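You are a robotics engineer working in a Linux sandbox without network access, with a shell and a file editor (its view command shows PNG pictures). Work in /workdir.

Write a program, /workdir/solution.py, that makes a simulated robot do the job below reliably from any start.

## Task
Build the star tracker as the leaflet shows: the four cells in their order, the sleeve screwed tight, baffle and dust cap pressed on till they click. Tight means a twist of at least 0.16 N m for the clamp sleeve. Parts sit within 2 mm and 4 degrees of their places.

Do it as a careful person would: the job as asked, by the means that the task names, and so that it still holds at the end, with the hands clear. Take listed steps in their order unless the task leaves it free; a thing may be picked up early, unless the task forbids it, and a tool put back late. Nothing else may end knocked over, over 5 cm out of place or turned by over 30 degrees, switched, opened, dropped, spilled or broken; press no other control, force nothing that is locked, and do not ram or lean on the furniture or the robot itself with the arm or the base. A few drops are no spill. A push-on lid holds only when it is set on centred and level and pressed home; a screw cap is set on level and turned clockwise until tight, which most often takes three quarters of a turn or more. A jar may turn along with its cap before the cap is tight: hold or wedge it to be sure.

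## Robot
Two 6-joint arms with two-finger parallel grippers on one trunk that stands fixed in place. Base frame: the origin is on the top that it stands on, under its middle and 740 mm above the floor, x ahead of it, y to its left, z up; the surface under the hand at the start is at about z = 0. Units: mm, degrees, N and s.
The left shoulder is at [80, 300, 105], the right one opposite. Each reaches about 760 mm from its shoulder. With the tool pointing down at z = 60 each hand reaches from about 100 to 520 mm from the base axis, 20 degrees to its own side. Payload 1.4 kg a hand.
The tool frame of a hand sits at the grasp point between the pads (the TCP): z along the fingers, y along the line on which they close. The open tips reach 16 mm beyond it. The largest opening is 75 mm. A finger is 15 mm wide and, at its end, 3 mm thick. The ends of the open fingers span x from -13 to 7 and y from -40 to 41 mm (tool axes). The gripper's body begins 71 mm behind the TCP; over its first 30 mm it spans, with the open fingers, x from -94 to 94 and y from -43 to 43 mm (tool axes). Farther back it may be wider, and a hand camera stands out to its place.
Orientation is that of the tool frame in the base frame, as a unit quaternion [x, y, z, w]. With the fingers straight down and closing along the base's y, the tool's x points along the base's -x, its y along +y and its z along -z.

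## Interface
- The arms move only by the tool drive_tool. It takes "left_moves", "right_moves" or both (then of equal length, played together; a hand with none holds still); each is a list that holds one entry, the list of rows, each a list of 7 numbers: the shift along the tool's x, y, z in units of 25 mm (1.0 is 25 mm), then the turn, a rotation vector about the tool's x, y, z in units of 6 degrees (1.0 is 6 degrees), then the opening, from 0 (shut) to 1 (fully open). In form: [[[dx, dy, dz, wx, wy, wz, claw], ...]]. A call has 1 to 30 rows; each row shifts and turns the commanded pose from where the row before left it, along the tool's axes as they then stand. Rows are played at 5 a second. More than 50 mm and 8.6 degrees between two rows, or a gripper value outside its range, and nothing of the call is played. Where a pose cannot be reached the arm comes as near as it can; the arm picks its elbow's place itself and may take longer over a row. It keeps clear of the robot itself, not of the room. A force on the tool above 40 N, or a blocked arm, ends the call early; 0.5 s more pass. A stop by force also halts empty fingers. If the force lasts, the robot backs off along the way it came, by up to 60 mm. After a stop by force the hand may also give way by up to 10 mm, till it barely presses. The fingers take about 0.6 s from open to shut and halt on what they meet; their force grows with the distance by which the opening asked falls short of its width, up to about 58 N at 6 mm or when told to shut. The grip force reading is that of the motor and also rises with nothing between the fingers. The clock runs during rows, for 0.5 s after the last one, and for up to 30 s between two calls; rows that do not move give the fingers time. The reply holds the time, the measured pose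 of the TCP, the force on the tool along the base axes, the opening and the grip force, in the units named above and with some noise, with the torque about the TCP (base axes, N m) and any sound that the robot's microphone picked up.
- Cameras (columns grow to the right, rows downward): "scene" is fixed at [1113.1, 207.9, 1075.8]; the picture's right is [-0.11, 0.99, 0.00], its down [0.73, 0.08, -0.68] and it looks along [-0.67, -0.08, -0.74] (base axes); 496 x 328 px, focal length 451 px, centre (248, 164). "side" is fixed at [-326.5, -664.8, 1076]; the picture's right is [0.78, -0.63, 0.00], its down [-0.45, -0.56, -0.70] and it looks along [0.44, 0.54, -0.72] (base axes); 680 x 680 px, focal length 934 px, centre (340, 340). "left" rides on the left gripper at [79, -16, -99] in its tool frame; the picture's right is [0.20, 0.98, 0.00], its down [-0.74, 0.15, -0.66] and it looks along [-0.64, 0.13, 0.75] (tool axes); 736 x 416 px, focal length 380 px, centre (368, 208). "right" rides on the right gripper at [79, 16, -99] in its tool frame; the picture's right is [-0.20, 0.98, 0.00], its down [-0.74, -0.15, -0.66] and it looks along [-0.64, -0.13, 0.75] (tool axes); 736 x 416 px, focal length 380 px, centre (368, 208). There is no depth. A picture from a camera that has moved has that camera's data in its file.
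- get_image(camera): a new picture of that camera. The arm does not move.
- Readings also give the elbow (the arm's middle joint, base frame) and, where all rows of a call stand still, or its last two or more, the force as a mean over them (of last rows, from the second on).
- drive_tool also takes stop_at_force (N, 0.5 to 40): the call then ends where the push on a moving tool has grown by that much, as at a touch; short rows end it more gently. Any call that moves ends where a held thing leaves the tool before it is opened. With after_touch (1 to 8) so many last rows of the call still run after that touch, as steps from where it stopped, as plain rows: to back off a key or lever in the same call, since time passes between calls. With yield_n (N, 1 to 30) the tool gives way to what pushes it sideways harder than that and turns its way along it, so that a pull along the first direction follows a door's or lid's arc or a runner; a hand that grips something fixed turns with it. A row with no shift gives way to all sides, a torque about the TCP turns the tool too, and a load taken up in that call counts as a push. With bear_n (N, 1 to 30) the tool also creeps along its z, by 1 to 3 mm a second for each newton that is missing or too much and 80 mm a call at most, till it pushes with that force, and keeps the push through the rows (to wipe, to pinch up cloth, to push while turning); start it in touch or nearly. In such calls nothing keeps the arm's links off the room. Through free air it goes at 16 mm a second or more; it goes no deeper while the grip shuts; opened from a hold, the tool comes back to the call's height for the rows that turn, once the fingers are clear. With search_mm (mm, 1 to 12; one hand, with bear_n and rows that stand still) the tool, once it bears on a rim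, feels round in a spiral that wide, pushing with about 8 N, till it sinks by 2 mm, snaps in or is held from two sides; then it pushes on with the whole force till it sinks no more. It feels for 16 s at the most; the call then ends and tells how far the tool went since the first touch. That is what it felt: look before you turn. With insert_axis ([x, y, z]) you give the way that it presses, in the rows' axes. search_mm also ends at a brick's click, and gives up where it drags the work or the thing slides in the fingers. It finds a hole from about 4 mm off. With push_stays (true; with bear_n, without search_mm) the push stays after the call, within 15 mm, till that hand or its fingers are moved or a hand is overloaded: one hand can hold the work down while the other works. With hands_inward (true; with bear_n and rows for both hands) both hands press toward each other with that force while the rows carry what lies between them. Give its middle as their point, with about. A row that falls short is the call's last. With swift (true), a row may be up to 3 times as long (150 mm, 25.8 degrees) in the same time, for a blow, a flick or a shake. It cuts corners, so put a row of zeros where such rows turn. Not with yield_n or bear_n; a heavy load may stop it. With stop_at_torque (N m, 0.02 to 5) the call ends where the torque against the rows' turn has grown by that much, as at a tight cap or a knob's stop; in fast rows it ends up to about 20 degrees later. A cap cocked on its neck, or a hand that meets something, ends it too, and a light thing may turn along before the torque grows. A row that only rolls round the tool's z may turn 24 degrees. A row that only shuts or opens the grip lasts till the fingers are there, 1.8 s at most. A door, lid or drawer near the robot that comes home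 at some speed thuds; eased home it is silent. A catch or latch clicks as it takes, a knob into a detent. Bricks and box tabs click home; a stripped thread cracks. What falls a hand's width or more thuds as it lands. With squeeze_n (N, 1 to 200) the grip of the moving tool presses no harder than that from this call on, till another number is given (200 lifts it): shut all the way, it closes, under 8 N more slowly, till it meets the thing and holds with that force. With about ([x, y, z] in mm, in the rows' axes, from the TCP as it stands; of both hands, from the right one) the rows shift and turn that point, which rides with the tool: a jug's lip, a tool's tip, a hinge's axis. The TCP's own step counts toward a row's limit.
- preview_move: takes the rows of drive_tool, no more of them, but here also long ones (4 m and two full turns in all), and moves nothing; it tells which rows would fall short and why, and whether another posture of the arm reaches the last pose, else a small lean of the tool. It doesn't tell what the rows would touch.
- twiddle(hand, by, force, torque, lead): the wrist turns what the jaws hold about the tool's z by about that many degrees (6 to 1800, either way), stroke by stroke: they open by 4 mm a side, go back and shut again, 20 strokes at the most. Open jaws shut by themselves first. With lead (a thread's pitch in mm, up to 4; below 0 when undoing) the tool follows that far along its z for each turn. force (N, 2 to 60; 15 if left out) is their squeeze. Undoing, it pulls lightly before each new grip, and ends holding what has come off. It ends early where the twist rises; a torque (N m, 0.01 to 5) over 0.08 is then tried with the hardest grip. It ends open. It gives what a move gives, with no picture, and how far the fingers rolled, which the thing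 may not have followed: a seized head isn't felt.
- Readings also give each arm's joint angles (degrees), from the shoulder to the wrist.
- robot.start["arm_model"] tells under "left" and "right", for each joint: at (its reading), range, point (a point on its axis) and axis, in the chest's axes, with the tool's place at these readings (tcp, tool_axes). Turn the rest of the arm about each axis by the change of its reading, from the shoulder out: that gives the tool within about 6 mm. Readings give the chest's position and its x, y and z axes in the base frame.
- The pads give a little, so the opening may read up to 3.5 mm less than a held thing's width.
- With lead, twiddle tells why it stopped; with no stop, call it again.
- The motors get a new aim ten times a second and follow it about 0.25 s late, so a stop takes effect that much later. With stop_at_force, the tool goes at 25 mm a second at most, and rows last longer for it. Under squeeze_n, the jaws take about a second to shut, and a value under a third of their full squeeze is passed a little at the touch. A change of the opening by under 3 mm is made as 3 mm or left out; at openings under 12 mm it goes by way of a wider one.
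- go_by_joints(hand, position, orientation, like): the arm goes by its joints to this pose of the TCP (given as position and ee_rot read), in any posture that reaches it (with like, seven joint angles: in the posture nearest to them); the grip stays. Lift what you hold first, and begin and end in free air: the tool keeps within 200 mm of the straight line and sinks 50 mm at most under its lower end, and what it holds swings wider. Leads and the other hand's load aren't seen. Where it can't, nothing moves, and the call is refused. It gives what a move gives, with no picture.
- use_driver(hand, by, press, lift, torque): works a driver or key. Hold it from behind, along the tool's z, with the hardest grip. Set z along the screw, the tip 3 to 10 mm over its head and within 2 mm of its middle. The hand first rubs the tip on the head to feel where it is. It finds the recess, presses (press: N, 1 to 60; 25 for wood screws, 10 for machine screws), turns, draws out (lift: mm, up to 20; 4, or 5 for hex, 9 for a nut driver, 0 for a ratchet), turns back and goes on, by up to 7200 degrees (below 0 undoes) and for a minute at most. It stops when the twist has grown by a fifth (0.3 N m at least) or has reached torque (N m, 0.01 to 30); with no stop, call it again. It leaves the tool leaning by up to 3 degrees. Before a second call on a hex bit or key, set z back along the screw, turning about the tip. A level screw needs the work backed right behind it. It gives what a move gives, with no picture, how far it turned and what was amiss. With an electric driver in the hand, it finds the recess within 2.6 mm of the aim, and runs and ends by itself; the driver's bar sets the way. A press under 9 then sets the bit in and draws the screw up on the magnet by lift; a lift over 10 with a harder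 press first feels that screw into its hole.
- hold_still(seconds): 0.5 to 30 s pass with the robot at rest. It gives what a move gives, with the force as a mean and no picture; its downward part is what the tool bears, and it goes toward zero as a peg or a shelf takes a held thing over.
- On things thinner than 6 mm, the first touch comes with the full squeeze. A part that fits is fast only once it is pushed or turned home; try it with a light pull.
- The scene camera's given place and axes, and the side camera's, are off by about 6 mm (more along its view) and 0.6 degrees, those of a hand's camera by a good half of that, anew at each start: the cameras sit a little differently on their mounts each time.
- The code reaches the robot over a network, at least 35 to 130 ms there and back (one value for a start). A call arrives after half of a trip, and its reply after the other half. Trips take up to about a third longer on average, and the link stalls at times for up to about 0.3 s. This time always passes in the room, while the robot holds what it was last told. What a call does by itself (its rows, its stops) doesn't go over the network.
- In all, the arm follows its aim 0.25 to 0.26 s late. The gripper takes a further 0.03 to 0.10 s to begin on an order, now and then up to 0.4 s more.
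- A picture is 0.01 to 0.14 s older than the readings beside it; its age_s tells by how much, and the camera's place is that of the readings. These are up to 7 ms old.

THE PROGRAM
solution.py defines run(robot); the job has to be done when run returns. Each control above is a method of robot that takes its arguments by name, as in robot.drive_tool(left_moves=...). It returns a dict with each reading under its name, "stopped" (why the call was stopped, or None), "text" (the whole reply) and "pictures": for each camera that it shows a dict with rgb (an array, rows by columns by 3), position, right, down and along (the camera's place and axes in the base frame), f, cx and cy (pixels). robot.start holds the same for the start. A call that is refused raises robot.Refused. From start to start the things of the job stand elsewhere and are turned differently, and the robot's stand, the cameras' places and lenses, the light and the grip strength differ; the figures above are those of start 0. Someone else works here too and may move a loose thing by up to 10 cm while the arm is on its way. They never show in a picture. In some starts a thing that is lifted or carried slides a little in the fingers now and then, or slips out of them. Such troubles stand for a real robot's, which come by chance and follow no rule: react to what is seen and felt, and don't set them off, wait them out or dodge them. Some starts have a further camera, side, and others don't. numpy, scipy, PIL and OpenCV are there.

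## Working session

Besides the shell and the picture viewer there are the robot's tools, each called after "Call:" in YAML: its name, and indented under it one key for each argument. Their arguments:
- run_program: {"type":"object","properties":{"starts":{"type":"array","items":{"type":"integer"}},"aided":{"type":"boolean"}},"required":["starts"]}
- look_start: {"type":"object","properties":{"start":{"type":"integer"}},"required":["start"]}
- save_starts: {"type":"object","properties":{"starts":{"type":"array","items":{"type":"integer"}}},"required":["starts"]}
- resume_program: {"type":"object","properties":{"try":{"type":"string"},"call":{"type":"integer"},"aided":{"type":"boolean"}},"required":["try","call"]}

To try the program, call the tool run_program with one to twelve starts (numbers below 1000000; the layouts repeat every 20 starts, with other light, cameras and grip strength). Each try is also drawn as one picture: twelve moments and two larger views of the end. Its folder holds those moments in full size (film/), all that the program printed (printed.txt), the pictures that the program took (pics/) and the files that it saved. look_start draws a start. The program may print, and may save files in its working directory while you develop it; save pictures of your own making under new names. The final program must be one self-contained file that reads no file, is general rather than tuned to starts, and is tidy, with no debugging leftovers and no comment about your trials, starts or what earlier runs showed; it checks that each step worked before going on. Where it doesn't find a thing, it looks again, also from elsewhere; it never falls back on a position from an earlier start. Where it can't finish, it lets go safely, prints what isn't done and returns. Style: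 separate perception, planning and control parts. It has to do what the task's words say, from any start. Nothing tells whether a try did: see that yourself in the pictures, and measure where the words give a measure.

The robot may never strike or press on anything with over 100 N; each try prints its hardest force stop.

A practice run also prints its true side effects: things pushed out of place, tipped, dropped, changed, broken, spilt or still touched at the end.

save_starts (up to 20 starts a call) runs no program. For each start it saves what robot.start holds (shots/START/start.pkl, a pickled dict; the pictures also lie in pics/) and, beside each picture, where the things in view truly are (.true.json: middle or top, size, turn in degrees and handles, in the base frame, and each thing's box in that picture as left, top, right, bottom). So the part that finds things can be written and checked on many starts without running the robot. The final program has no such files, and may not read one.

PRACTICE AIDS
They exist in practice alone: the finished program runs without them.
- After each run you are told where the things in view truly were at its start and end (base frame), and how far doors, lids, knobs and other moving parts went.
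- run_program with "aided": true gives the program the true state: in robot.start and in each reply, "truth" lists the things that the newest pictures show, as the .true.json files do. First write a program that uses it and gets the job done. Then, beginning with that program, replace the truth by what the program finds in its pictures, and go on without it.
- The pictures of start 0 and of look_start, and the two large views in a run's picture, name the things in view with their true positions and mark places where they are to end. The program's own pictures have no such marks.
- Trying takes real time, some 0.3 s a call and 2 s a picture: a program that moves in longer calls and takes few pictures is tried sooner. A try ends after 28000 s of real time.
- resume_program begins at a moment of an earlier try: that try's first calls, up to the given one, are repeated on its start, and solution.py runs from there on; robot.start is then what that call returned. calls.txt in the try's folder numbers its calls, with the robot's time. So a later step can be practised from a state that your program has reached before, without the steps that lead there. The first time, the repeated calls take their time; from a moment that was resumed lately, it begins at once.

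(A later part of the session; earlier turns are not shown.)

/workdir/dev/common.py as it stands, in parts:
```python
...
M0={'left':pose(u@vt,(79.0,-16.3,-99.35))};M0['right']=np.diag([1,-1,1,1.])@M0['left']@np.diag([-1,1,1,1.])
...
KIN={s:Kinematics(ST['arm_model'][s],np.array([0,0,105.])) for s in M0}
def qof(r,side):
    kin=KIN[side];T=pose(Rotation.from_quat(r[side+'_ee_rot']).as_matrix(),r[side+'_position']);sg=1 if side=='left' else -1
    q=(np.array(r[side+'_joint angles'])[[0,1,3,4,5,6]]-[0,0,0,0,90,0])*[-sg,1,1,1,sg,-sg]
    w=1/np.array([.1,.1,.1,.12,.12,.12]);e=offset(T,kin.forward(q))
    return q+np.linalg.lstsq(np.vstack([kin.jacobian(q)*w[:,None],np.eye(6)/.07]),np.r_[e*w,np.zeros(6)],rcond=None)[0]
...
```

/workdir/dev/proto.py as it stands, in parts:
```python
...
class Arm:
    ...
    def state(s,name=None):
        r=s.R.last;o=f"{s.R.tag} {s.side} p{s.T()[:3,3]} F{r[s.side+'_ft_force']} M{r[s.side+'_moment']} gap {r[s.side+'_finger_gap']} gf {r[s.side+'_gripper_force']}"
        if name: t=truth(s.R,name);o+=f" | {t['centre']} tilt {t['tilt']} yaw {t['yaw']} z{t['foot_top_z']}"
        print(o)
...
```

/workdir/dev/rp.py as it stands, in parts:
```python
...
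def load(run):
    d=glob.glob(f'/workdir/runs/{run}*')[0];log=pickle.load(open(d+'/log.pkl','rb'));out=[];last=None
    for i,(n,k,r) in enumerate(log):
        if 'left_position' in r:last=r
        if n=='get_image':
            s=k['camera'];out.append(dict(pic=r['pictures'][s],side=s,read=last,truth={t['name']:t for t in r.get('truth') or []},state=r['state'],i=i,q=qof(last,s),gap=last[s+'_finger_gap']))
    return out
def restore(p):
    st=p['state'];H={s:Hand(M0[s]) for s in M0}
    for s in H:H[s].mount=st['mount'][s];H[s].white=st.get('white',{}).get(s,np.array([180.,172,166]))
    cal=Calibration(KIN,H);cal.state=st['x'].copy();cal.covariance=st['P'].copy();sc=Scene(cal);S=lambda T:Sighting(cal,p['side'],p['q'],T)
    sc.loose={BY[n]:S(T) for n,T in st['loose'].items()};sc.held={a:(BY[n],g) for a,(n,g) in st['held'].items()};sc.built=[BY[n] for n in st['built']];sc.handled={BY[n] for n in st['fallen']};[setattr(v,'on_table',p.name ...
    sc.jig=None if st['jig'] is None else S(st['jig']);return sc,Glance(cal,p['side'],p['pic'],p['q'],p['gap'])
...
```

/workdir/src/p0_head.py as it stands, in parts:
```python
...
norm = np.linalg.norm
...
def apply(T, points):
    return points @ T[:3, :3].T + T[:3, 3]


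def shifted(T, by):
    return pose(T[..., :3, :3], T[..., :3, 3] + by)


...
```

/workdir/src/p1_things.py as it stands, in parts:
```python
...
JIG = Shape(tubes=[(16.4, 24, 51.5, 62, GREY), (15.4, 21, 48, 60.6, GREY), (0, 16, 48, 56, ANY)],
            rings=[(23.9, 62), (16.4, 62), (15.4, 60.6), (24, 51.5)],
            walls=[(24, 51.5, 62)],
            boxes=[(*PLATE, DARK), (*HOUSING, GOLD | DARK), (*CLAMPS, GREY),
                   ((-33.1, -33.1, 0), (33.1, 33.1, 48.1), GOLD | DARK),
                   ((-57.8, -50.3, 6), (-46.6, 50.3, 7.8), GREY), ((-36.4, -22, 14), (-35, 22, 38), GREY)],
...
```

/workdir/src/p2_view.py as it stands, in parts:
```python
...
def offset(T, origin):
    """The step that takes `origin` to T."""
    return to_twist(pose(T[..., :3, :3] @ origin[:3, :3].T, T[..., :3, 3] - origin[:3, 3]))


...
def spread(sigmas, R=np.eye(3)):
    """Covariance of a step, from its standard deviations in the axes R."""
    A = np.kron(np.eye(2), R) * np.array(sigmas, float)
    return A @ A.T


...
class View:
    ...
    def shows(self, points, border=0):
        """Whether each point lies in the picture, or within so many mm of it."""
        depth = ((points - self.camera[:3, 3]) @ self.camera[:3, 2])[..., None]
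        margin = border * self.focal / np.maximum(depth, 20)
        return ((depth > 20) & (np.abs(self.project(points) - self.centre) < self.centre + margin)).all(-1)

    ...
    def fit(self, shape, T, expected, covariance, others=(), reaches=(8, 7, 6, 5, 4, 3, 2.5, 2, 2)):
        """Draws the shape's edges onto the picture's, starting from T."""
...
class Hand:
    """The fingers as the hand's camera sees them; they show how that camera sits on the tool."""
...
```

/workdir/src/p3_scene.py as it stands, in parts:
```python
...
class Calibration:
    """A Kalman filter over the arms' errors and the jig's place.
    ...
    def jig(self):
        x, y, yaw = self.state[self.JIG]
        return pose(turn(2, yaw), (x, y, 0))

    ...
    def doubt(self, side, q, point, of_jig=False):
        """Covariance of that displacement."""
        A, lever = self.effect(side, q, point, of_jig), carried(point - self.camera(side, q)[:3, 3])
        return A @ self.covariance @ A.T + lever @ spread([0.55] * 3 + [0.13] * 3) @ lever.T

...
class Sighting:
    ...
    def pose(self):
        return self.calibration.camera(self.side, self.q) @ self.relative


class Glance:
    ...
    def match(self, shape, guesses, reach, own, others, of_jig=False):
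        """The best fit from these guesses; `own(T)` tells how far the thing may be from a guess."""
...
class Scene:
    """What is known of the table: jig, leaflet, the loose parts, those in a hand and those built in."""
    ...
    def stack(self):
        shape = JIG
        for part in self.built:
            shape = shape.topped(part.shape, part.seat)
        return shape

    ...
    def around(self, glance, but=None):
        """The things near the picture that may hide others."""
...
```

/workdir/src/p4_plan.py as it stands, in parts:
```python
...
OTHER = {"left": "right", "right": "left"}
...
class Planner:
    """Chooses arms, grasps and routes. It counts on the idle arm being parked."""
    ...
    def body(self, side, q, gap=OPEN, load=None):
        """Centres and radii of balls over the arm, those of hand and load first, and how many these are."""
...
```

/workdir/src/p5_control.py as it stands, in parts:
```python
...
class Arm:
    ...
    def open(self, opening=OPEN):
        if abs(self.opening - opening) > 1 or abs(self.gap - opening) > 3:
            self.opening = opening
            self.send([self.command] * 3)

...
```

```bash
cd /workdir; for s in 66 71 74; do echo "### $s"; grep -B7 -A9 "^STOP stopped" runs/026_start$s/out.txt | grep -v "jig \[\|^route\|^TROUBLE\|pic " | cut -c1-130; done; echo "### 68"; grep -B6 -A12 "^TROUBLE" runs/026_start68/out.txt | grep -v "pic \|^route" | cut -c1-130
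```

```text
### 66
   sits thick lens cell [-0.2  0.1  0. ] 0.2
== aperture cell 0 133.4
fetch aperture cell (np.float64(0.3100180438081833), 'right', np.int64(27))
   angle 14 75.0 [ 63.6  13.4 110.7  37.4  -1.6   4.2]
STOP stopped in row 6 (right hand): the held thing left the tool; the commanded pose is now the measured one []
== aperture cell 1 147.8
best_of right 8.37300562997902 [ 60.9   6.2  98.3  66.8   1.8 -28.4]
     TRUE aperture cell [217.0, -5.0, 8.0] tilt 0 z [0.0, 16.0]
   found aperture cell [200.4  -8.3  -0.2  -0.    0.   -0. ] [n204 sight1.00 e0.84 c1.00 s0.3]
fetch aperture cell (np.float64(1.5981922950291771), 'right', np.int64(28))
   angle 21 75.0 [ 63.5   5.7 120.9  28.3   3.4  -9.9]
### 71
     TRUE clamp sleeve [348.0, -207.0, 55.0] tilt 87 z [15.0, 95.0]
   held [n254 sight0.82 e0.93 c0.99 s2.6]
   slide 0.7
STOP stopped in row 5 (left hand): the held thing left the tool; the commanded pose is now the measured one []
== clamp sleeve 1 286.1
best_of right 7.324819872573939 [ 25.3  -4.6 110.7  69.4   2.4 -18.3]
     TRUE clamp sleeve [350.0, -250.0, 28.0] tilt 90 z [-9.0, 65.0]
   found clamp sleeve [ 374.8 -285.5   28.2  -94.9   48.3   94.9] [n296 sight0.97 e0.77 c1.00 s0.8]
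fetch clamp sleeve (np.float64(14.869421112261794), 'right', np.int64(15))
   angle 56 75.0 [ 31.7   8.4 132.   37.  -33.1 -94.1]
### 74
   loose clamp sleeve [n154 sight1.00 e0.74 c1.00 s1.0] True
     TRUE clamp sleeve [369.0, 89.0, 67.0] tilt 90 z [39.0, 95.0]
   held [n168 sight0.70 e0.89 c1.00 s0.9]
   slide 0.9
STOP stopped in row 5 (left hand): the held thing left the tool; the commanded pose is now the measured one []
== clamp sleeve 1 240.2
best_of left 9.63847890338041 [-41.8  19.8  82.5  73.   -1.2   2.9]
     TRUE clamp sleeve [381.0, 66.0, 28.0] tilt 90 z [0.0, 56.0]
   found clamp sleeve [ 405.9   90.7   27.8  103.5   38.7 -103.5] [n283 sight0.93 e0.72 c1.00 s0.4]
fetch clamp sleeve (np.float64(22.08813017845862), 'left', np.int64(16))
   angle 63 75.0 [-49.7  31.2  95.2  54.5  25.8  89.2]
### 68
   push 16 [0.7, -2.2, 15.4] 26.4 2
     TRUE dust cap [280.0, 20.0, 186.0] tilt 0 z [175.0, 198.0]
   jig [n90 sight0.16 e0.52 c0.98 s2.1]
   loose dust cap [n166 sight1.00 e0.89 c0.99 s0.9] False
   sits dust cap [-0.1  0.1  2.2] 0.4
TROUBLE the dust cap is not home
== dust cap 1 709.9
   sits dust cap [-0.1  0.1  2.2] 0.4
best_of left 4.817486440721491 [-52.    3.   84.7  63.3  -0.4  -0.9]
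   jig [n71 sight0.14 e0.99 c1.00 s0.7]
   loose dust cap [n171 sight1.00 e0.77 c0.98 s1.5] False
   jig [n82 sight0.16 e0.87 c1.00 s0.4]
   loose dust cap [n168 sight1.00 e0.87 c0.99 s1.7] False
   push 8 [-3.7, 5.2, 6.8] 26.4 2
   jig [n54 sight0.11 e0.98 c1.00 s0.6]
```

```bash
cd /workdir; for s in 67 75; do echo "### $s"; grep -B7 -A2 "^TROUBLE" runs/026_start$s/out.txt | grep -v "^route" | cut -c1-250; done
```

```text
### 67
   angle 28 75.0 [-77.1  41.5  71.7  41.3 -13.1  22.6]
  pic 10 call 26 left
   jig [n189 sight0.47 e0.90 c0.96 s1.8]
  pic 11 call 28 left
   jig [n158 sight0.40 e0.92 c0.94 s1.7]
STOP None ["left hand out of reach, approached as far as the arm can: row 4 (row 4: the arm would meet the robot's body; short by 7.0 mm and 0.0 degrees)"]
TROUBLE a pose is out of reach
== filter cell 1 84.3
fetch filter cell (np.float64(7.103909021870466), 'left', np.int64(29))
--
stroke 7 [0.13, 0.13, 0.11, 0.09, 0.12, 0.09, 0.13, 0.14, 0.13]
stroke 8 [0.14, 0.1, 0.14, 0.11, 0.16, 0.12, 0.06, 0.16, 0.12]
stroke 9 [0.13, 0.11, 0.11, 0.12, 0.15, 0.12, 0.14, 0.09, 0.13]
stroke 10 [0.08, 0.16, 0.11, 0.13, 0.15, 0.12, 0.13, 0.12, 0.1]
stroke 11 [0.11, 0.11, 0.15, 0.12, 0.07, 0.14, 0.17, 0.3, 0.32, 0.37, 0.34, 0.39]
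stroke 12 [1.09]
STOP None ["right hand out of reach, approached as far as the arm can: row 1 (row 1: the arm can't take that pose from this posture; short by 0.0 mm and 3.0 degrees)"]
TROUBLE a pose is out of reach
== clamp sleeve 1 550.5
   sits clamp sleeve [-0.2 -0.3  3.1] 0.1
### 75
survey [np.float64(0.94), np.float64(0.97)] [] [  0.6   0.9   0.5   2.2  -1.   -0.4   0.1   0.4   0.    0.3  -0.   -0.2  12.1   5.   -1.   -0.8  -1.5   0.5  -0.1  -0.8  -3.9   0.2  -5.9   0.   -0.   -0.    0.    0.   -0.2 -11.4  -5.6   2.4  -0.4
  -0.4 234.1 -36.5   0.8]
== filter cell 0 37.7
fetch filter cell (np.float64(4.897076769583451), 'left', np.int64(28))
   angle 21 75.0 [-82.7  51.2  51.9  56.8  12.4 -35.1]
  pic 10 call 27 left
STOP None ["left hand out of reach, approached as far as the arm can: row 4 (row 4: the arm would meet the robot's body; short by 7.0 mm and 0.0 degrees)"]
TROUBLE a pose is out of reach
== filter cell 1 81.9
fetch filter cell (np.float64(4.823091275986161), 'left', np.int64(28))
   angle 21 75.0 [-80.1  45.7  61.7  49.7  -8.9  23.7]
  pic 11 call 31 left
STOP None ["left hand out of reach, approached as far as the arm can: row 3 (row 3: the arm would meet the robot's body; short by 7.0 mm and 0.0 degrees)"]
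TROUBLE a pose is out of reach
== filter cell 2 87.2
fetch filter cell (np.float64(8.344334449175104), 'left', np.int64(28))
   angle 21 75.0 [-83.4  50.5  52.2  60.6  16.  -51.3]
  pic 12 call 35 left
   jig [n148 sight0.37 e0.68 c0.96 s5.8]
STOP None ['left hand out of reach, approached as far as the arm can: row 1 (row 1: the arm would meet the other arm; short by 11.0 mm and 0.0 degrees)']
TROUBLE a pose is out of reach
== filter cell 3 93.2
fetch filter cell (np.float64(9.720419598954601), 'left', np.int64(29))
   angle 28 75.0 [-84.5  40.7  71.1  41.9  16.7 -36.2]
STOP None ['left hand out of reach, approached as far as the arm can: row 2 (row 2: the arm would meet the other arm; short by 4.0 mm and 6.0 degrees)']
TROUBLE a pose is out of reach
== filter cell 4 95.4
fetch filter cell (np.float64(8.563685106342547), 'right', np.int64(27))
--
   held [n163 sight0.84 e0.79 c1.00 s0.6]
   jig [n310 sight0.55 e0.81 c0.94 s8.0]
   miss 108.5 [ 0.2 -0.   0.4] 0.6 grip [   7.7    0.2   22.2 -122.1  -94.3   38.8]
  pic 43 call 138 left
   held [n162 sight0.84 e0.77 c1.00 s0.7]
   jig [n310 sight0.55 e0.81 c0.94 s7.9]
   miss 108.5 [0.1 0.1 0.5] 0.6 grip [   7.8    0.2   22.  -122.1  -94.3   38.8]
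TROUBLE the stack is not seen
== thin lens cell 1 238.7
  pic 44 call 140 left
--
   held [n163 sight0.84 e0.79 c1.00 s0.7]
   jig [n308 sight0.55 e0.81 c0.94 s7.9]
   miss 108.5 [-0.3  0.2  0.5] 0.5 grip [   7.9    0.2   22.  -122.1  -94.3   38.9]
  pic 50 call 153 left
   held [n163 sight0.84 e0.79 c1.00 s0.7]
   jig [n308 sight0.55 e0.82 c0.93 s7.9]
   miss 108.5 [-0.3  0.2  0.5] 0.4 grip [   7.9    0.2   22.  -122.1  -94.3   38.9]
TROUBLE the stack is not seen
== thin lens cell 2 256.1
  pic 51 call 155 left
--
     TRUE thick lens cell [231.0, -31.0, 82.0] tilt 2 z [69.0, 96.0]
     TRUE aperture cell [232.0, -33.0, 100.0] tilt 8 z [88.0, 112.0]
     TRUE thin lens cell [233.0, -35.0, 113.0] tilt 8 z [98.0, 127.0]
     TRUE clamp sleeve [234.0, -38.0, 161.0] tilt 1 z [122.0, 201.0]
   held [n217 sight0.84 e0.47 c0.93 s1.7]
   slid? [n213 sight0.84 e0.48 c0.93 s1.7]
   jig [n136 sight0.24 e0.37 c0.83 s5.0]
TROUBLE the clamp sleeve is not seen in the hand
== clamp sleeve 1 346.9
  pic 66 call 206 left
```

```bash
cd /workdir; grep -c HEARD runs/026_start67/out.txt; grep -v "^route\|^stroke\|held \[\|miss\|slide\|loose\|^fetch" runs/026_start75/out.txt | awk '/== filter cell 0/,/== clamp sleeve 2/' | sed 's/  */ /g; s/ sight[0-9.]*//; s/call [0-9]* //; s/ z \[.*//' | tr '\n' ';' | sed 's/;==/\n==/g' | cut -c1-1300
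```

```text
2
== filter cell 0 37.7; angle 21 75.0 [-82.7 51.2 51.9 56.8 12.4 -35.1]; pic 10 left;STOP None ["left hand out of reach, approached as far as the arm can: row 4 (row 4: the arm would meet the robot's body; short by 7.0 mm and 0.0 degrees)"];TROUBLE a pose is out of reach
== filter cell 1 81.9; angle 21 75.0 [-80.1 45.7 61.7 49.7 -8.9 23.7]; pic 11 left;STOP None ["left hand out of reach, approached as far as the arm can: row 3 (row 3: the arm would meet the robot's body; short by 7.0 mm and 0.0 degrees)"];TROUBLE a pose is out of reach
== filter cell 2 87.2; angle 21 75.0 [-83.4 50.5 52.2 60.6 16. -51.3]; pic 12 left; jig [n148 e0.68 c0.96 s5.8];STOP None ['left hand out of reach, approached as far as the arm can: row 1 (row 1: the arm would meet the other arm; short by 11.0 mm and 0.0 degrees)'];TROUBLE a pose is out of reach
== filter cell 3 93.2; angle 28 75.0 [-84.5 40.7 71.1 41.9 16.7 -36.2];STOP None ['left hand out of reach, approached as far as the arm can: row 2 (row 2: the arm would meet the other arm; short by 4.0 mm and 6.0 degrees)'];TROUBLE a pose is out of reach
== filter cell 4 95.4; angle 14 75.0 [ 44.7 -27.2 148.4 53.3 -9.5 50.3]; pic 13 right; jig [n264 e0.95 c0.95 s2.2]; pic 14 right; jig [n135 e0.96 c0.97 s1.3]; pic 15 right; TRUE filter cell [147.0, -199.0, 53.0] tilt 0; jig [n209 e0.89 c0.96 s0.9]; pic 16 right; TRUE filter cell [231.0, -30.0, 92.0] tilt 0; jig [n249 e0.92 c0.97 s1.7]; pic 17 right; TRUE filter cell [229.0, -30.0, 74.0] tilt 0; jig [n217 e0.86 c0.95 s1.6]; pic 18 right; TRUE filter cell [229.0, -30.0, 73.0] tilt 0; jig [n214 e0.86 c0.96 s1.4]; pic 19 right; TRUE filter cell [230.0, -30.0, 66.0] tilt 1; jig [n186 e0.91 c0.95 s0.9]; pic 20 right; TRUE filter cell [230.0, -30.0, 66.0] tilt 0; jig [n197 e0.85 c0.93 s2.0];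 sits filter cell [0.2 0.3 0. ] 0.3; sits filter cell [0.2 0.3 0. ] 0.3
== thick lens cell 0 142.1; angle 14 75.0 [ 83.4 36.6 78. 56. 4.9 -14.6]; pic 21 right; pic 22 right; pic 23 right; TRUE thick lens cell [91.0, 148.0, 49.0] tilt 1; slid? [n176 e0.95 c1.00 s0.4]; pic 24 right; TRUE thick lens cell [231.0, -31.0, 108.0] tilt 0; jig [n326 e0.90 c0.97 s1.9]; pic 25 right; TRUE thick lens cell [230.0, -31.0, 91.0] tilt 0; jig [n284 e0.87 c0.97 s1.2]; pic 26 right; TRUE thick lens cell [230.0, -31.0, 82.0] tilt 1; jig [n248 e0.93 c0.97 s0.7]; pic 27 right; TRUE thick lens cell [230.0, -31.0, 82.0] tilt 0; jig [n231 e0.85 c0.96 s1.5]; sits thick lens cell [ 0. -0.3 -0.1] 0.1; sits thick lens cell [ 0. -0.3 -0.1] 0.1
== aperture cell 0 177.5; angle 21 75.0 [ 32.5 17.7 108.3 37.6 -0.9 8.9]; pic 28 right; pic 29 right; pic 30 right; TRUE aperture cell [364.0, -89.0, 53.0] tilt 1; pic 31 right; TRUE aperture cell [232.0, -32.0, 122.0] tilt 0; jig [n332 e0.86 c0.97 s1.5]; pic 32 right; TRUE aperture cell [230.0, -31.0, 105.0] tilt 1; jig [n303 e0.92 c0.96 s1.8]; pic 33 right; TRUE aperture cell [230.0, -30.0, 97.0] tilt 1; jig [n269 e0.83 c0.95 s1.0]; pic 34 right; TRUE thick lens cell [230.0, -30.0, 82.0] tilt 0; TRUE aperture cell [230.0, -30.0, 97.0] tilt 0; jig [n212 e0.70 c0.84 s2.6]; sits aperture cell [ 0.3 -0. -0.2] 0.2; sits aperture cell [ 0.3 -0. -0.2] 0.2
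== thin lens cell 0 206.7; angle 35 57.0 [-78.9 -3.6 135. 12.7 -15. 21.6]; pic 35 left; jig [n466 e0.83 c0.98 s5.9]; pic 36 left; jig [n344 e0.87 c0.96 s5.5]; pic 37 left; TRUE thin lens cell [107.0, -15.0, 57.0] tilt 1; jig [n288 e0.78 c0.97 s6.1]; pic 38 left; TRUE thin lens cell [227.0, -43.0, 137.0] tilt 0; jig [n258 e0.85 c0.94 s8.5]; pic 39 left; TRUE thin lens cell [229.0, -33.0, 118.0] tilt 1; jig [n311 e0.81 c0.94 s8.2]; pic 40 left; jig [n311 e0.80 c0.94 s8.2]; pic 41 left; jig [n311 e0.76 c0.94 s8.1]; pic 42 left; jig [n310 e0.81 c0.94 s8.0]; pic 43 left; jig [n310 e0.81 c0.94 s7.9];TROUBLE the stack is not seen
== thin lens cell 1 238.7; pic 44 left; TRUE thin lens cell [229.0, -33.0, 136.0] tilt 1; jig [n286 e0.82 c0.95 s7.7]; pic 45 left; TRUE thin lens cell [228.0, -44.0, 136.0] tilt 0; jig [n255 e0.84 c0.93 s7.8]; pic 46 left; TRUE thin lens cell [229.0, -33.0, 116.0] tilt 0; jig [n308 e0.79 c0.90 s8.0]; pic 47 left; TRUE thin lens cell [229.0, -33.0, 118.0] tilt 0; jig [n308 e0.78 c0.94 s8.1]; pic 48 left; jig [n308 e0.82 c0.93 s8.0]; pic 49 left; jig [n308 e0.81 c0.94 s7.9]; pic 50 left; jig [n308 e0.82 c0.93 s7.9];TROUBLE the stack is not seen
== thin lens cell 2 256.1; pic 51 left; TRUE thin lens cell [228.0, -32.0, 139.0] tilt 1; jig [n265 e0.83 c0.95 s7.6]; pic 52 left; TRUE thin lens cell [195.0, -225.0, 54.0] tilt 0; pic 53 left; TRUE thin lens cell [194.0, -225.0, 10.0] tilt 0; angle 21 75.0 [ 21.2 -24.9 147.5 48.9 16.9 -45.6]; pic 54 right; jig [n526 e0.82 c0.95 s1.5]; pic 55 right; jig [n415 e0.82 c0.98 s0.8]; pic 56 right; TRUE thin lens cell [194.0, -225.0, 56.0] tilt 0; jig [n212 e0.90 c0.97 s1.1]; pic 57 right; TRUE thin lens cell [228.0, -30.0, 139.0] tilt 0; jig [n337 e0.84 c0.95 s1.2]; pic 58 right; TRUE thin lens cell [230.0, -31.0, 118.0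] tilt 1; jig [n343 e0.83 c0.95 s0.9]; pic 59 right; TRUE aperture cell [230.0, -31.0, 97.0] tilt 0; TRUE thin lens cell [230.0, -31.0, 110.0] tilt 1; jig [n328 e0.86 c0.94 s1.2]; pic 60 right; TRUE thin lens cell [230.0, -31.0, 110.0] tilt 0; jig [n249 e0.76 c0.90 s1.6]; sits thin lens cell [ 0.1 -0.5 0.1] 0.1; sits thin lens cell [ 0.1 -0.5 0.1] 0.1
== clamp sleeve 0 316.1; angle 70 75.0 [-19.4 29.1 96.4 61.7 -16.9 -63.1]; pic 61 left; pic 62 left; pic 63 left; TRUE clamp sleeve [352.0, 128.0, 69.0] tilt 90; pic 64 left; TRUE clamp sleeve [225.0, -37.0, 178.0] tilt 2; jig [n124 e0.73 c1.00 s4.3]; pic 65 left; TRUE filter cell [230.0, -30.0, 66.0] tilt 2; TRUE thick lens cell [231.0, -31.0, 82.0] tilt 2; TRUE aperture cell [232.0, -33.0, 100.0] tilt 8; TRUE thin lens cell [233.0, -35.0, 113.0] tilt 8; TRUE clamp sleeve [234.0, -38.0, 161.0] tilt 1; slid? [n213 e0.48 c0.93 s1.7]; jig [n136 e0.37 c0.83 s5.0];TROUBLE the clamp sleeve is not seen in the hand
== clamp sleeve 1 346.9; pic 66 left; TRUE filter cell [230.0, -30.0, 66.0] tilt 0; TRUE thick lens cell [230.0, -31.0, 82.0] tilt 0; TRUE aperture cell [231.0, -31.0, 97.0] tilt 0; TRUE thin lens cell [231.0, -31.0, 110.0] tilt 0; TRUE clamp sleeve [232.0, -33.0, 171.0] tilt 2; jig [n134 e0.83 c0.98 s4.4]; pic 67 left; TRUE clamp sleeve [233.0, -32.0, 173.0] tilt 1; jig [n128 e0.79 c0.98 s2.4]; pic 68 left; TRUE clamp sleeve [232.0, -32.0, 162.0] tilt 0; jig [n114 e0.89 c0.99 s2.0]; pic 69 left; TRUE clamp sleeve [231.0, -31.0, 162.0] tilt 0; jig [n122 e0.89 c0.99 s1.7]; pic 70 left; TRUE aperture cell [230.0, -31.0, 97.0] tilt 0; TRUE thin lens cell [230.0, -30.0, 110.0] tilt 0; TRUE clamp sleeve [231.0, -31.0, 143.0] tilt 1; jig [n147 e0.87 c0.99 s1.8]; pic 71 left; TRUE clamp sleeve [231.0, -31.0, 134.0] tilt 0; jig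 [n133 e0.83 c0.96 s0.9]; pic 72 left; TRUE thick lens cell [230.0, -30.0, 82.0] tilt 0; TRUE aperture cell [230.0, -30.0, 97.0] tilt 0; TRUE clamp sleeve [231.0, -30.0, 120.0] tilt 1; jig [n159 e0.83 c0.92 s0.5]; pic 73 left; TRUE clamp sleeve [231.0, -30.0, 109.0] tilt 1; jig [n137 e0.78 c0.91 s0.6]; pic 74 left; TRUE clamp sleeve [230.0, -30.0, 95.0] tilt 0; jig [n97 e0.75 c0.97 s0.7]; pic 75 left; jig None; sits clamp sleeve [-2.1 0.4 2.5] 0.5;best_of left 2.19
== light baffle 0 658.8; angle 28 75.0 [ 24. -10.9 138.2 29.3 2.6 1.5]; pic 79 right; jig [n124 e0.86 c0.99 s1.7]; pic 80 right; jig [n79 e0.86 c0.97 s1.8]; pic 81 right; TRUE light baffle [292.0, -177.0, 74.0] tilt 0; jig [n78 e0.90 c0.98 s0.6]; pic 82 right; TRUE light baffle [231.0, -31.0, 180.0] tilt 0; jig [n267 e0.81 c0.99 s1.3]; pic 83 right; TRUE light baffle [230.0, -31.0, 164.0] tilt 1; jig [n210 e0.87 c1.00 s1.1]; pic 84 right; TRUE light baffle [230.0, -31.0, 162.0] tilt 1; jig [n196 e0.89 c0.99 s1.6]; pic 85 right; TRUE light baffle [230.0, -30.0, 157.0] tilt 0; jig [n172 e0.87 c1.00 s0.4]; pic 86 right; TRUE light baffle [230.0, -30.0, 154.0] tilt 0; jig [n111 e0.67 c0.96 s1.8]; sits light baffle [ 0.6 0.7 -0.9] 0.4;best_of right 2.7869833608492556 [ 53.3 -5.5 104.1 57.7 3.4 -0.1]; pic 87 right; jig [n108 e0.92 c1.00 s1.2]; pic 88 right; jig [n120 e0.93 c0.99 s0.8]; push 8 [0.4, -1.6, 12.5] 57.0 0; push 12 [-0.2, -1.4, 15.4] 57.0 0; push 16 [0.1, -1.2, 19.9] 57.0 0; push 20 [-0.1, -0.3, 20.8] 57.0 0; HEARD snap call 447; push 24 [1.0, -1.1, 25.4] 57.0 1; pic 89 right; TRUE light baffle [230.0, -30.0, 153.0] tilt 0; jig [n115 e0.91 c0.98 s1.1]; sits light baffle [ 0.6 0.9 -1.5] 0.6
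== dust cap 0 722.5; angle 35 75.0 [67.2 40. 76.4 32.5 4. 0.3]; pic 90 right; pic 91 right; pic 92 right; TRUE dust cap [246.0, 207.0, 43.0] tilt 2; pic 93 right; TRUE dust cap [225.0, -30.0, 217.0] tilt 1; jig [n122 e0.74 c0.93 s2.1]; pic 94 right; TRUE dust cap [232.0, -30.0, 194.0] tilt 1; jig [n105 e0.89 c0.95 s0.6]; pic 95 right; TRUE dust cap [231.0, -30.0, 197.0] tilt 1; jig [n108 e0.92 c0.96 s0.7]; pic 96 right; TRUE dust cap [230.0, -30.0, 195.0] tilt 0; jig [n107 e0.87 c0.95 s0.8]; pic 97 right; TRUE dust cap [230.0, -30.0, 190.0] tilt 1; jig [n101 e0.97 c1.00 s0.7]; pic 98 right; TRUE dust cap [230.0, -30.0, 188.0] tilt 0; jig [n83 e0.48 c0.88 s1.4]; sits dust cap [-0.4 -0.4 2.5] 0.2;best_of right 4.1590815649031745 [ 52.7 -10.6 101. 59. 4.3 -0.1]; pic 99 right; jig [n60 e0.83 c1.00 s1.4]; pic 100 right; jig [n91 e0.64 c0.99 s1.1]; push 8 [1.8, 1.8, 9.8] 26.4 1; push 12 [1.5, 0.2, 10.5] 26.4 1; HEARD snap call 495; push 16 [2.6, 1.2, 14.1] 26.2 2; pic 101 right; TRUE dust cap [230.0, -30.0, 186.0] tilt 0; jig [n87 e0.52 c0.97 s2.0]; sits dust cap [ 0. -0. 2.1] 0.2;END 791.5 calls 501 pics 102 cpu 90;
```

```bash
cd /workdir/dev; export OMP_NUM_THREADS=1 OPENBLAS_NUM_THREADS=1; head -28 ../runs/026_start75/out.txt | grep "jig\|found\|lost" | cut -c1-120; cat > t53.py <<'E'
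from rp import *
import io,contextlib
P=load(sys.argv[1]);ref=P[int(sys.argv[3])]['state']
for k in eval(sys.argv[2]):
    p=P[k];st=p['state'] if k>=10 else dict(ref,held={})
    sc,g=restore(dict(p,state=st));T=sc.calibration.jig()
    if not g.view.shows(apply(T,sc.stack().middle),20):continue
    m=g.match(sc.stack(),[T],10,lambda T:spread([0.1]*6),sc.around(g,JIG),True)
    if m: print(k,p['side'],p['q'],m,offset(m.pose,T),np.sqrt(np.diag(m.covariance)))
E
python3 t53.py 026_start75 "[0,1,2,3,4,10,11,12,35,36,37,38,39,52,53,61,62,63,64,66,67,68,72,76,77,78]" 10; python3 -c "
from rp import *
P=load('026_start75')
for k in (10,11,12,13,35,61,68,79):print(k,P[k]['state']['x'][:17],P[k]['state']['x'][34:])"
```

```text
   jig [n405 sight0.93 e0.91 c0.97 s1.9]
   jig None
   jig [n312 sight0.73 e0.43 c0.97 s3.8]
   jig [n417 sight1.00 e0.79 c0.96 s6.9]
   jig [n376 sight0.90 e0.63 c0.97 s7.3]
   jig None
   jig [n405 sight0.93 e0.91 c0.98 s1.2]
   jig [n325 sight0.75 e0.89 c0.98 s3.5]
   jig [n147 sight0.34 e0.90 c0.98 s1.4]
   found thin lens cell [114.2 -21.8  -0.4  -0.1  -0.   -0. ] [n224 sight1.00 e0.84 c0.97 s0.9]
   found aperture cell [371.3 -95.9  -0.3  -0.    0.   -0. ] [n202 sight1.00 e0.82 c0.99 s0.3]
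   found light baffle [ 301.5 -184.5   -1.    -0.1    0.2   -0. ] [n220 sight1.00 e0.81 c0.95 s1.2]
   found clamp sleeve [332.5 102.5  32.7 -36.5  84.9  35.3] [n264 sight0.87 e0.78 c0.99 s1.7]
   found dust cap [246.5 210.5   5.7   1.   -0.6   0.4] [n182 sight1.00 e0.77 c1.00 s2.8]
   found filter cell [ 150.3 -215.7    8.5   -1.6    0.5    0.1] [n204 sight1.00 e0.75 c1.00 s3.5]
   found thick lens cell [ 88.5 144.5   5.2   0.5  -0.4   0.1] [n146 sight0.63 e0.77 c1.00 s2.4]
0 left [ 29.6 -15.7 110.6  84.7  -3.   84.1] [n119 sight0.28 e0.60 c0.92 s1.4] [ 1.3 -4.8  6.6 -0.8 -0.1 -0. ] [4.3 4.3 4.7 0.6 0.6 0.4]
2 left [-30.1 -15.3 110.   78.7   0.   -1.6] [n301 sight0.70 e0.60 c0.99 s6.2] [-0.5  4.7  4.  -0.5 -0.   0.3] [1.5 1.3 1.2 0.3 0.3 0.4]
3 left [-70.  -14.4 110.6  79.2   0.    0.1] [n416 sight1.00 e0.80 c0.96 s5.1] [-4.6  8.8  1.5 -0.3  0.3  0.2] [2.5 2.7 1.4 0.3 0.3 0.4]
4 left [-38.2  -8.7  97.7  70.5  -7.8  20.2] [n379 sight0.90 e0.85 c0.97 s7.6] [-3.5  5.5  5.6 -0.7  0.6 -0.2] [2.4 1.7 1.2 0.3 0.3 0.4]
12 left [-85.1  46.4  46.   70.3  16.1 -52. ] [n148 sight0.37 e0.67 c0.96 s5.8] [ 2.2 11.8  1.7  1.   0.2 -0.1] [4.2 2.2 1.2 0.4 0.3 0.4]
35 left [-75.  -15.2 132.4  28.2 -17.1  25.1] [n465 sight0.84 e0.83 c0.98 s5.6] [-0.8  8.1  1.9 -0.2 -0.1 -0.7] [2.9 2.5 1.7 0.3 0.4 0.4]
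36 left [-76.4 -10.7 135.7  20.4 -16.4  23.2] [n344 sight0.61 e0.87 c0.96 s5.4] [ 1.   9.1  0.4 -0.  -0.  -0.8] [2.7 2.3 1.2 0.3 0.3 0.4]
37 left [-78.  -10.1 129.1  24.6 -15.1  22.5] [n289 sight0.54 e0.77 c0.97 s6.5] [ 4.3 10.3  0.6  0.  -0.1 -0.5] [2.8 2.2 1.1 0.3 0.3 0.4]
38 left [-65.9  -0.4 102.4  39.6   3.3  -5.9] [n256 sight0.40 e0.85 c0.94 s8.7] [ 4.6 12.8  0.3  0.1 -0.2 -0.1] [2.9 1.6 0.9 0.3 0.2 0.4]
39 left [-65.2  -1.8 108.   35.5   2.8  -4.3] [n311 sight0.55 e0.80 c0.93 s8.4] [ 3.1 12.2  0.7  0.3  0.3 -0.1] [2.8 1.6 1.  0.3 0.3 0.4]
72 left [-76.2 -15.4 146.  -21.2  31.3 -12.6] [n158 sight0.39 e0.84 c0.91 s0.4] [ 0.   0.   0.1  0.  -0.1 -0. ] [0.8 0.8 0.8 0.2 0.2 0.4]
76 left [-68.4  10.7  80.8  68.8  13.4 -41.9] [n210 sight0.54 e0.50 c0.93 s5.7] [-1.6  6.7 -1.7  0.2  0.1 -0.1] [1.1 1.4 0.9 0.2 0.2 0.4]
77 left [-66.9  10.5  90.3  59.   12.9 -40.2] [n107 sight0.42 e0.67 c0.96 s4.4] [-1.7  4.1 -0.  -0.   0.1 -0.4] [1.1 1.2 0.9 0.2 0.2 0.4]
78 left [-67.3   7.3  86.8  63.8  10.3 -30.7] [n116 sight0.39 e0.69 c0.92 s1.9] [-0.8  1.1 -0.1 -0.1  0.1  0.2] [1.  1.1 0.8 0.2 0.2 0.3]
10 [ 0.6  0.9  0.5  2.2 -1.  -0.4  0.1  0.4  0.   0.3 -0.  -0.2 12.1  5.  -1.  -0.8 -1.5] [234.1 -36.5   0.8]
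11 [ 1.   1.2  0.5  2.6 -1.5  0.4  0.   0.3  0.   0.1 -0.3 -0.2 14.3  4.  -0.6 -0.8 -1.8] [232.8 -36.7   0.6]
12 [ 1.   1.4  0.5  2.6 -1.1  0.5 -0.   0.3 -0.   0.4 -0.2 -0.2 14.2  3.6 -0.3 -0.8 -1.9] [232.8 -36.4   0.5]
13 [ 1.   1.3  0.5  2.6 -1.2  0.4 -0.   0.3 -0.   0.4 -0.2 -0.2 14.6  3.6 -0.3 -0.8 -1.9] [232.6 -36.3   0.6]
35 [ 1.1  1.3  0.5  2.6 -1.2  0.4 -0.   0.3 -0.   0.4 -0.2 -0.2 14.9  3.6 -0.3 -0.8 -1.9] [233.3 -36.1   0.6]
61 [ 1.2  1.3  0.7  2.5 -1.   0.7  0.6  0.3 -0.2  0.6 -0.3 -0.2 15.1  2.7 -1.2 -0.8 -2.1] [232.9 -35.8   0.5]
68 [ 0.5  1.7 -0.7  3.7 -0.3 -0.3  0.7  0.7  1.1  0.5 -0.3 -0.3 12.3 -0.5 -5.  -0.9 -1.8] [234.5 -33.3   1. ]
79 [ 0.8  1.8 -0.7  3.2 -0.  -0.4  1.3 -0.1 -0.3  0.5 -0.2 -0.2 11.5 -2.4 -4.9 -0.9 -1.7] [234.2 -32.3   1. ]
```

```bash
cd /workdir/dev; export OMP_NUM_THREADS=1 OPENBLAS_NUM_THREADS=1; cat > t54.py <<'E'
from rp import *
for d in sorted(glob.glob('/workdir/runs/02[0-9]_start*')):
    try: txt=open(d+'/out.txt').read()
    except Exception: continue
    if 'would meet' not in txt: continue
    log=pickle.load(open(d+'/log.pkl','rb'))
    H={s:Hand(M0[s]) for s in M0};cal=Calibration(KIN,H);cal.state[:]=0;pl=Planner(Scene(cal))
    for i,(n,k,r) in enumerate(log):
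        if 'would meet' in r.get('text',''):
            s='left' if 'left_moves' in k else 'right';q=qof(r,s);c,rad,nh=pl.body(s,q,r[s+'_finger_gap']);o=OTHER[s]
            c2,r2,_=pl.body(o,qof(r,o));D=cdist(c,c2)-rad[:,None]-r2;a,b=np.unravel_index(D.argmin(),D.shape)
            f=norm((c-KIN[o].foot)[:,:2],axis=1)-rad;f[c[:,2]-rad>130]=999;m=norm(c[:,:2],axis=1)-rad
            print(d[-7:],i,s,r['text'].split('would meet')[1][:18],q,r[s+'_position'],'other',round(D.min()),a,b,len(r2),'foot',round(f.min()),f.argmin(),c[f.argmin()],'mast',round(m.min()),m.argmin(),c[m.argmin()])
E
python3 t54.py; cat > t55.py <<'E'
import glob,pickle,numpy as np
np.set_printoptions(suppress=True,linewidth=200,precision=1)
X=[]
for d in sorted(glob.glob('/workdir/runs/02[56]_start*')):
    log=pickle.load(open(d+'/log.pkl','rb'));x=[r['state']['x'] for n,k,r in log if n=='get_image'][-1];X.append(x)
X=np.array(X);A=np.vstack([X[:,:17],X[:,17:34]]);print(X[:,:17].mean(0));print(X[:,17:34].mean(0));print(A.std(0));print(np.abs(A).max(0))
E
python3 t55.py
```

```text
start67 31 left  the robot's body; [-76.8  40.3  71.7  42.9 -13.6  22.5] [152.9, -197.4, 36.2] other 21 21 41 42 foot 68 21 [  97.3 -231.7  127.7] mast 87 37 [122.8  31.4 291.8]
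start75 28 left  the robot's body; [-83.8  43.5  54.7  60.   10.8 -36.5] [120.5, -206.4, 82.8] other 14 17 41 42 foot 62 17 [  95.7 -240.   125.4] mast 52 37 [ 91.   14.1 301.9]
start75 32 left  the robot's body; [-79.1  41.3  60.9  55.   -9.7  24.3] [145.3, -195.7, 72.6] other 26 21 40 42 foot 91 15 [  98.2 -213.8  120. ] mast 76 37 [113.1  24.7 303. ]
start75 36 left  the other arm; sh [-85.1  46.7  45.6  70.6  16.1 -52.2] [115.7, -202.5, 95.9] other 6 34 39 42 foot 63 16 [  81.  -232.5  125.9] mast 45 37 [ 85.2   4.6 300.1]
start75 38 left  the other arm; sh [-85.1  45.9  50.2  67.5  16.1 -50. ] [116.3, -198.3, 81.4] other 7 34 39 42 foot 61 18 [  75.1 -228.2  133.6] mast 45 37 [ 85.1   6.1 297.2]
[ 0.2  0.4 -0.   0.3 -0.7 -0.6  0.6 -0.2 -0.2  0.1 -0.   0.   1.1  1.4 -1.3 -0.  -1. ]
[-0.1  0.5 -0.1 -0.2  0.6 -1.3  0.6  0.  -0.4 -0.  -0.  -0.  -0.6 -1.7 -0.8 -0.1 -1. ]
[0.4 0.4 0.3 2.  1.5 2.  0.4 0.4 0.4 0.2 0.1 0.1 5.2 2.4 1.7 0.2 0.3]
[ 1.   1.8  0.8  5.4  2.9  5.7  1.4  1.   1.   0.5  0.3  0.2 14.1  6.6  4.9  0.9  1.8]
```

```bash
cd /workdir/dev; python3 - <<'E'
import pickle
log=pickle.load(open('/workdir/runs/026_start67/log.pkl','rb'))
i=[i for i,(n,k,r) in enumerate(log) if "from this posture" in r.get('text','')][0];print(i)
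import numpy as np;np.set_printoptions(suppress=True,linewidth=200,precision=2)
for j in range(i-7,i+4):
    n,k,r=log[j]
    if n!='get_image':print(j,n,np.array(k['right_moves'][0]).sum(0) if n=='drive_tool' else '',np.delete(r['right_joint angles'],2),r['right_finger_gap'],r['right_moment'],r['stopped'])
print(log[i][2]['text'][:400])
E
```

```text
353
346 drive_tool [0.02 0.02 0.02 0.19 0.03 0.44 0.  ] [ 31.9 -10.6 117.7  59.5 105.1  41.4] 54.9 [-0.04, -0.18, 0.39] None
347 drive_tool [-0. -0.  0. -0.  0. -0.  3.] [ 32.  -10.6 117.5  60.3 105.7  43.6] 74.7 [0.09, -0.03, 0.06] None
348 drive_tool [ -0.08  -0.12   0.05  -5.9   -0.05 -14.43  15.  ] [ 24.7 -10.  117.2  60.8  74.7 -51.6] 74.7 [-0.03, -0.09, -0.09] None
349 drive_tool [0. 0. 0. 0. 0. 0. 0.] [ 24.7  -9.7 117.   60.8  74.7 -52. ] 54.9 [-0.25, -0.65, -0.17] None
350 drive_tool [0. 0. 0. 0. 0. 0. 0.] [ 24.7  -9.7 117.   60.8  74.7 -52. ] 54.9 [-0.25, -0.67, -0.15] None
351 drive_tool [ 0.18 -0.04  0.06  1.02  0.14  1.67  0.  ] [ 25.2 -10.9 118.1  58.9  76.2 -46.8] 54.9 [0.09, 0.31, 1.09] None
352 drive_tool [ 0.02  0.06  0.   -0.19 -0.01 -0.5   0.  ] [ 25.1 -10.9 118.2  58.9  76.1 -47. ] 54.9 [0.03, 0.44, 0.63] None
353 drive_tool [-0.  0. -0. -0. -0. -0.  3.] [ 25.1 -10.8 118.1  58.9  75.9 -47.2] 75.0 [0.03, -0.02, -0.03] None
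354 go_by_joints  [ 25.1 -10.8 118.1  58.9  75.9 -47.2] 75.0 [-0.02, -0.01, 0.0] None
355 drive_tool [-0.1   0.04 -2.55 -0.06 -0.22 -0.11  8.  ] [ 21.3 -12.3 107.5  72.5  74.8 -51.2] 75.0 [0.01, -0.09, -0.08] None
356 drive_tool [ 0.08 -0.1   0.12 -0.48  0.04 -0.54  3.  ] [ 20.2 -11.9 106.5  74.2  73.1 -56.2] 75.0 [-0.05, -0.05, -0.06] None
t: 549.7
left_position: [213.0, 409.3, 162.7]
left_ee_rot: [-0.311, 0.948, 0.027, 0.059]
left_ft_force: [0.2, 0.1, -0.2]
left_mean force: [0.3, -0.03, 0.13]
left_moment: [0.05, -0.01, -0.01]
left_finger_gap: 74.7
left_gripper_force: 0.0
left_joint angles: [-35.1, -14.8, 0.0, 108.0, 79.4, 90.9, 1.1]
left_elbow: [21.0, 273.0, 360.2]
right_position: [283.4, -185.3, 105.5]
right_ee_rot: [-0.593, 0.787
```

```bash
cd /workdir/dev; export OMP_NUM_THREADS=1 OPENBLAS_NUM_THREADS=1; cat > t56.py <<'E'
from rp import *
rng=np.random.default_rng(0)
for run,k in eval(sys.argv[1]):
    P=load(run);sc,g=restore(P[k]);T=sc.calibration.jig();sh=sc.stack();oth=sc.around(g,JIG)
    C=spread([.1]*6)+sc.calibration.doubt(g.side,g.q,T[:3,3],True);top=pose(p=(0,0,2*sh.middle[2]))
    m0=g.match(sh,[T],0,lambda T:spread([.1]*6),oth,True);print(run,k,'now',m0,round(m0.merit,2),offset(m0.pose@top,T@top),np.sqrt(np.diag(C)))
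    ms=[g.view.fit(sh,shifted(T,rng.normal(0,2.5,3)*(i>0)),T,C,oth) for i in range(25)]
    print('   plain',ms[0],round(ms[0].merit,2),offset(ms[0].pose@top,T@top))
    ms.sort(key=lambda m:-m.merit);last=None
    for m in ms[:12]:
        o=offset(m.pose@top,T@top)
        if last is None or norm(o[:3]-last[:3])>1:print('    ',m,round(m.merit,2),o);last=o
E
python3 t56.py "[('026_start77',66),('026_start77',67),('026_start75',75),('026_start75',76),('026_start75',101),('026_start75',98)]"
```

```text
026_start77 66 now [n76 sight0.20 e0.61 c0.97 s3.6] 0.56 [ 0.6 -3.2  2.4 -0.4 -0.1 -0. ] [1.3 1.3 1.  0.2 0.2 0.2]
   plain [n111 sight0.25 e0.71 c0.96 s2.5] 0.67 [-2.7  0.1 -0.8  0.   0.2 -0.2]
     [n111 sight0.25 e0.72 c0.96 s2.5] 0.68 [-2.7  0.1 -0.8  0.   0.2 -0.2]
     [n76 sight0.19 e0.59 c0.97 s3.6] 0.55 [ 0.7 -3.2  2.5 -0.4 -0.1 -0. ]
026_start77 67 now [n80 sight0.21 e0.69 c0.99 s2.3] 0.67 [ 1.  -0.9  1.5 -0.1 -0.2  0.1] [1.1 1.1 0.9 0.2 0.2 0.2]
   plain [n87 sight0.22 e0.63 c1.00 s1.1] 0.63 [-0.6  0.6 -0.6  0.1  0.  -0. ]
     [n115 sight0.27 e0.98 c1.00 s4.4] 0.94 [-2.3  2.1 -2.5  0.3  0.2 -0.1]
     [n84 sight0.22 e0.68 c1.00 s2.1] 0.67 [ 0.1 -1.3  1.5 -0.2 -0.1 -0. ]
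     [n87 sight0.22 e0.66 c1.00 s1.6] 0.65 [-1.3 -0.1 -0.5  0.   0.1 -0.1]
     [n80 sight0.21 e0.66 c0.99 s2.3] 0.65 [ 1.1 -0.9  1.5 -0.1 -0.2  0.1]Traceback (most recent call last):
  File "/workdir/dev/t56.py", line 6, in <module>
    m0=g.match(sh,[T],0,lambda T:spread([.1]*6),oth,True);print(run,k,'now',m0,round(m0.merit,2),offset(m0.pose@top,T@top),np.sqrt(np.diag(C)))
                                                                                     ^^^^^^^^
AttributeError: 'NoneType' object has no attribute 'merit'
```

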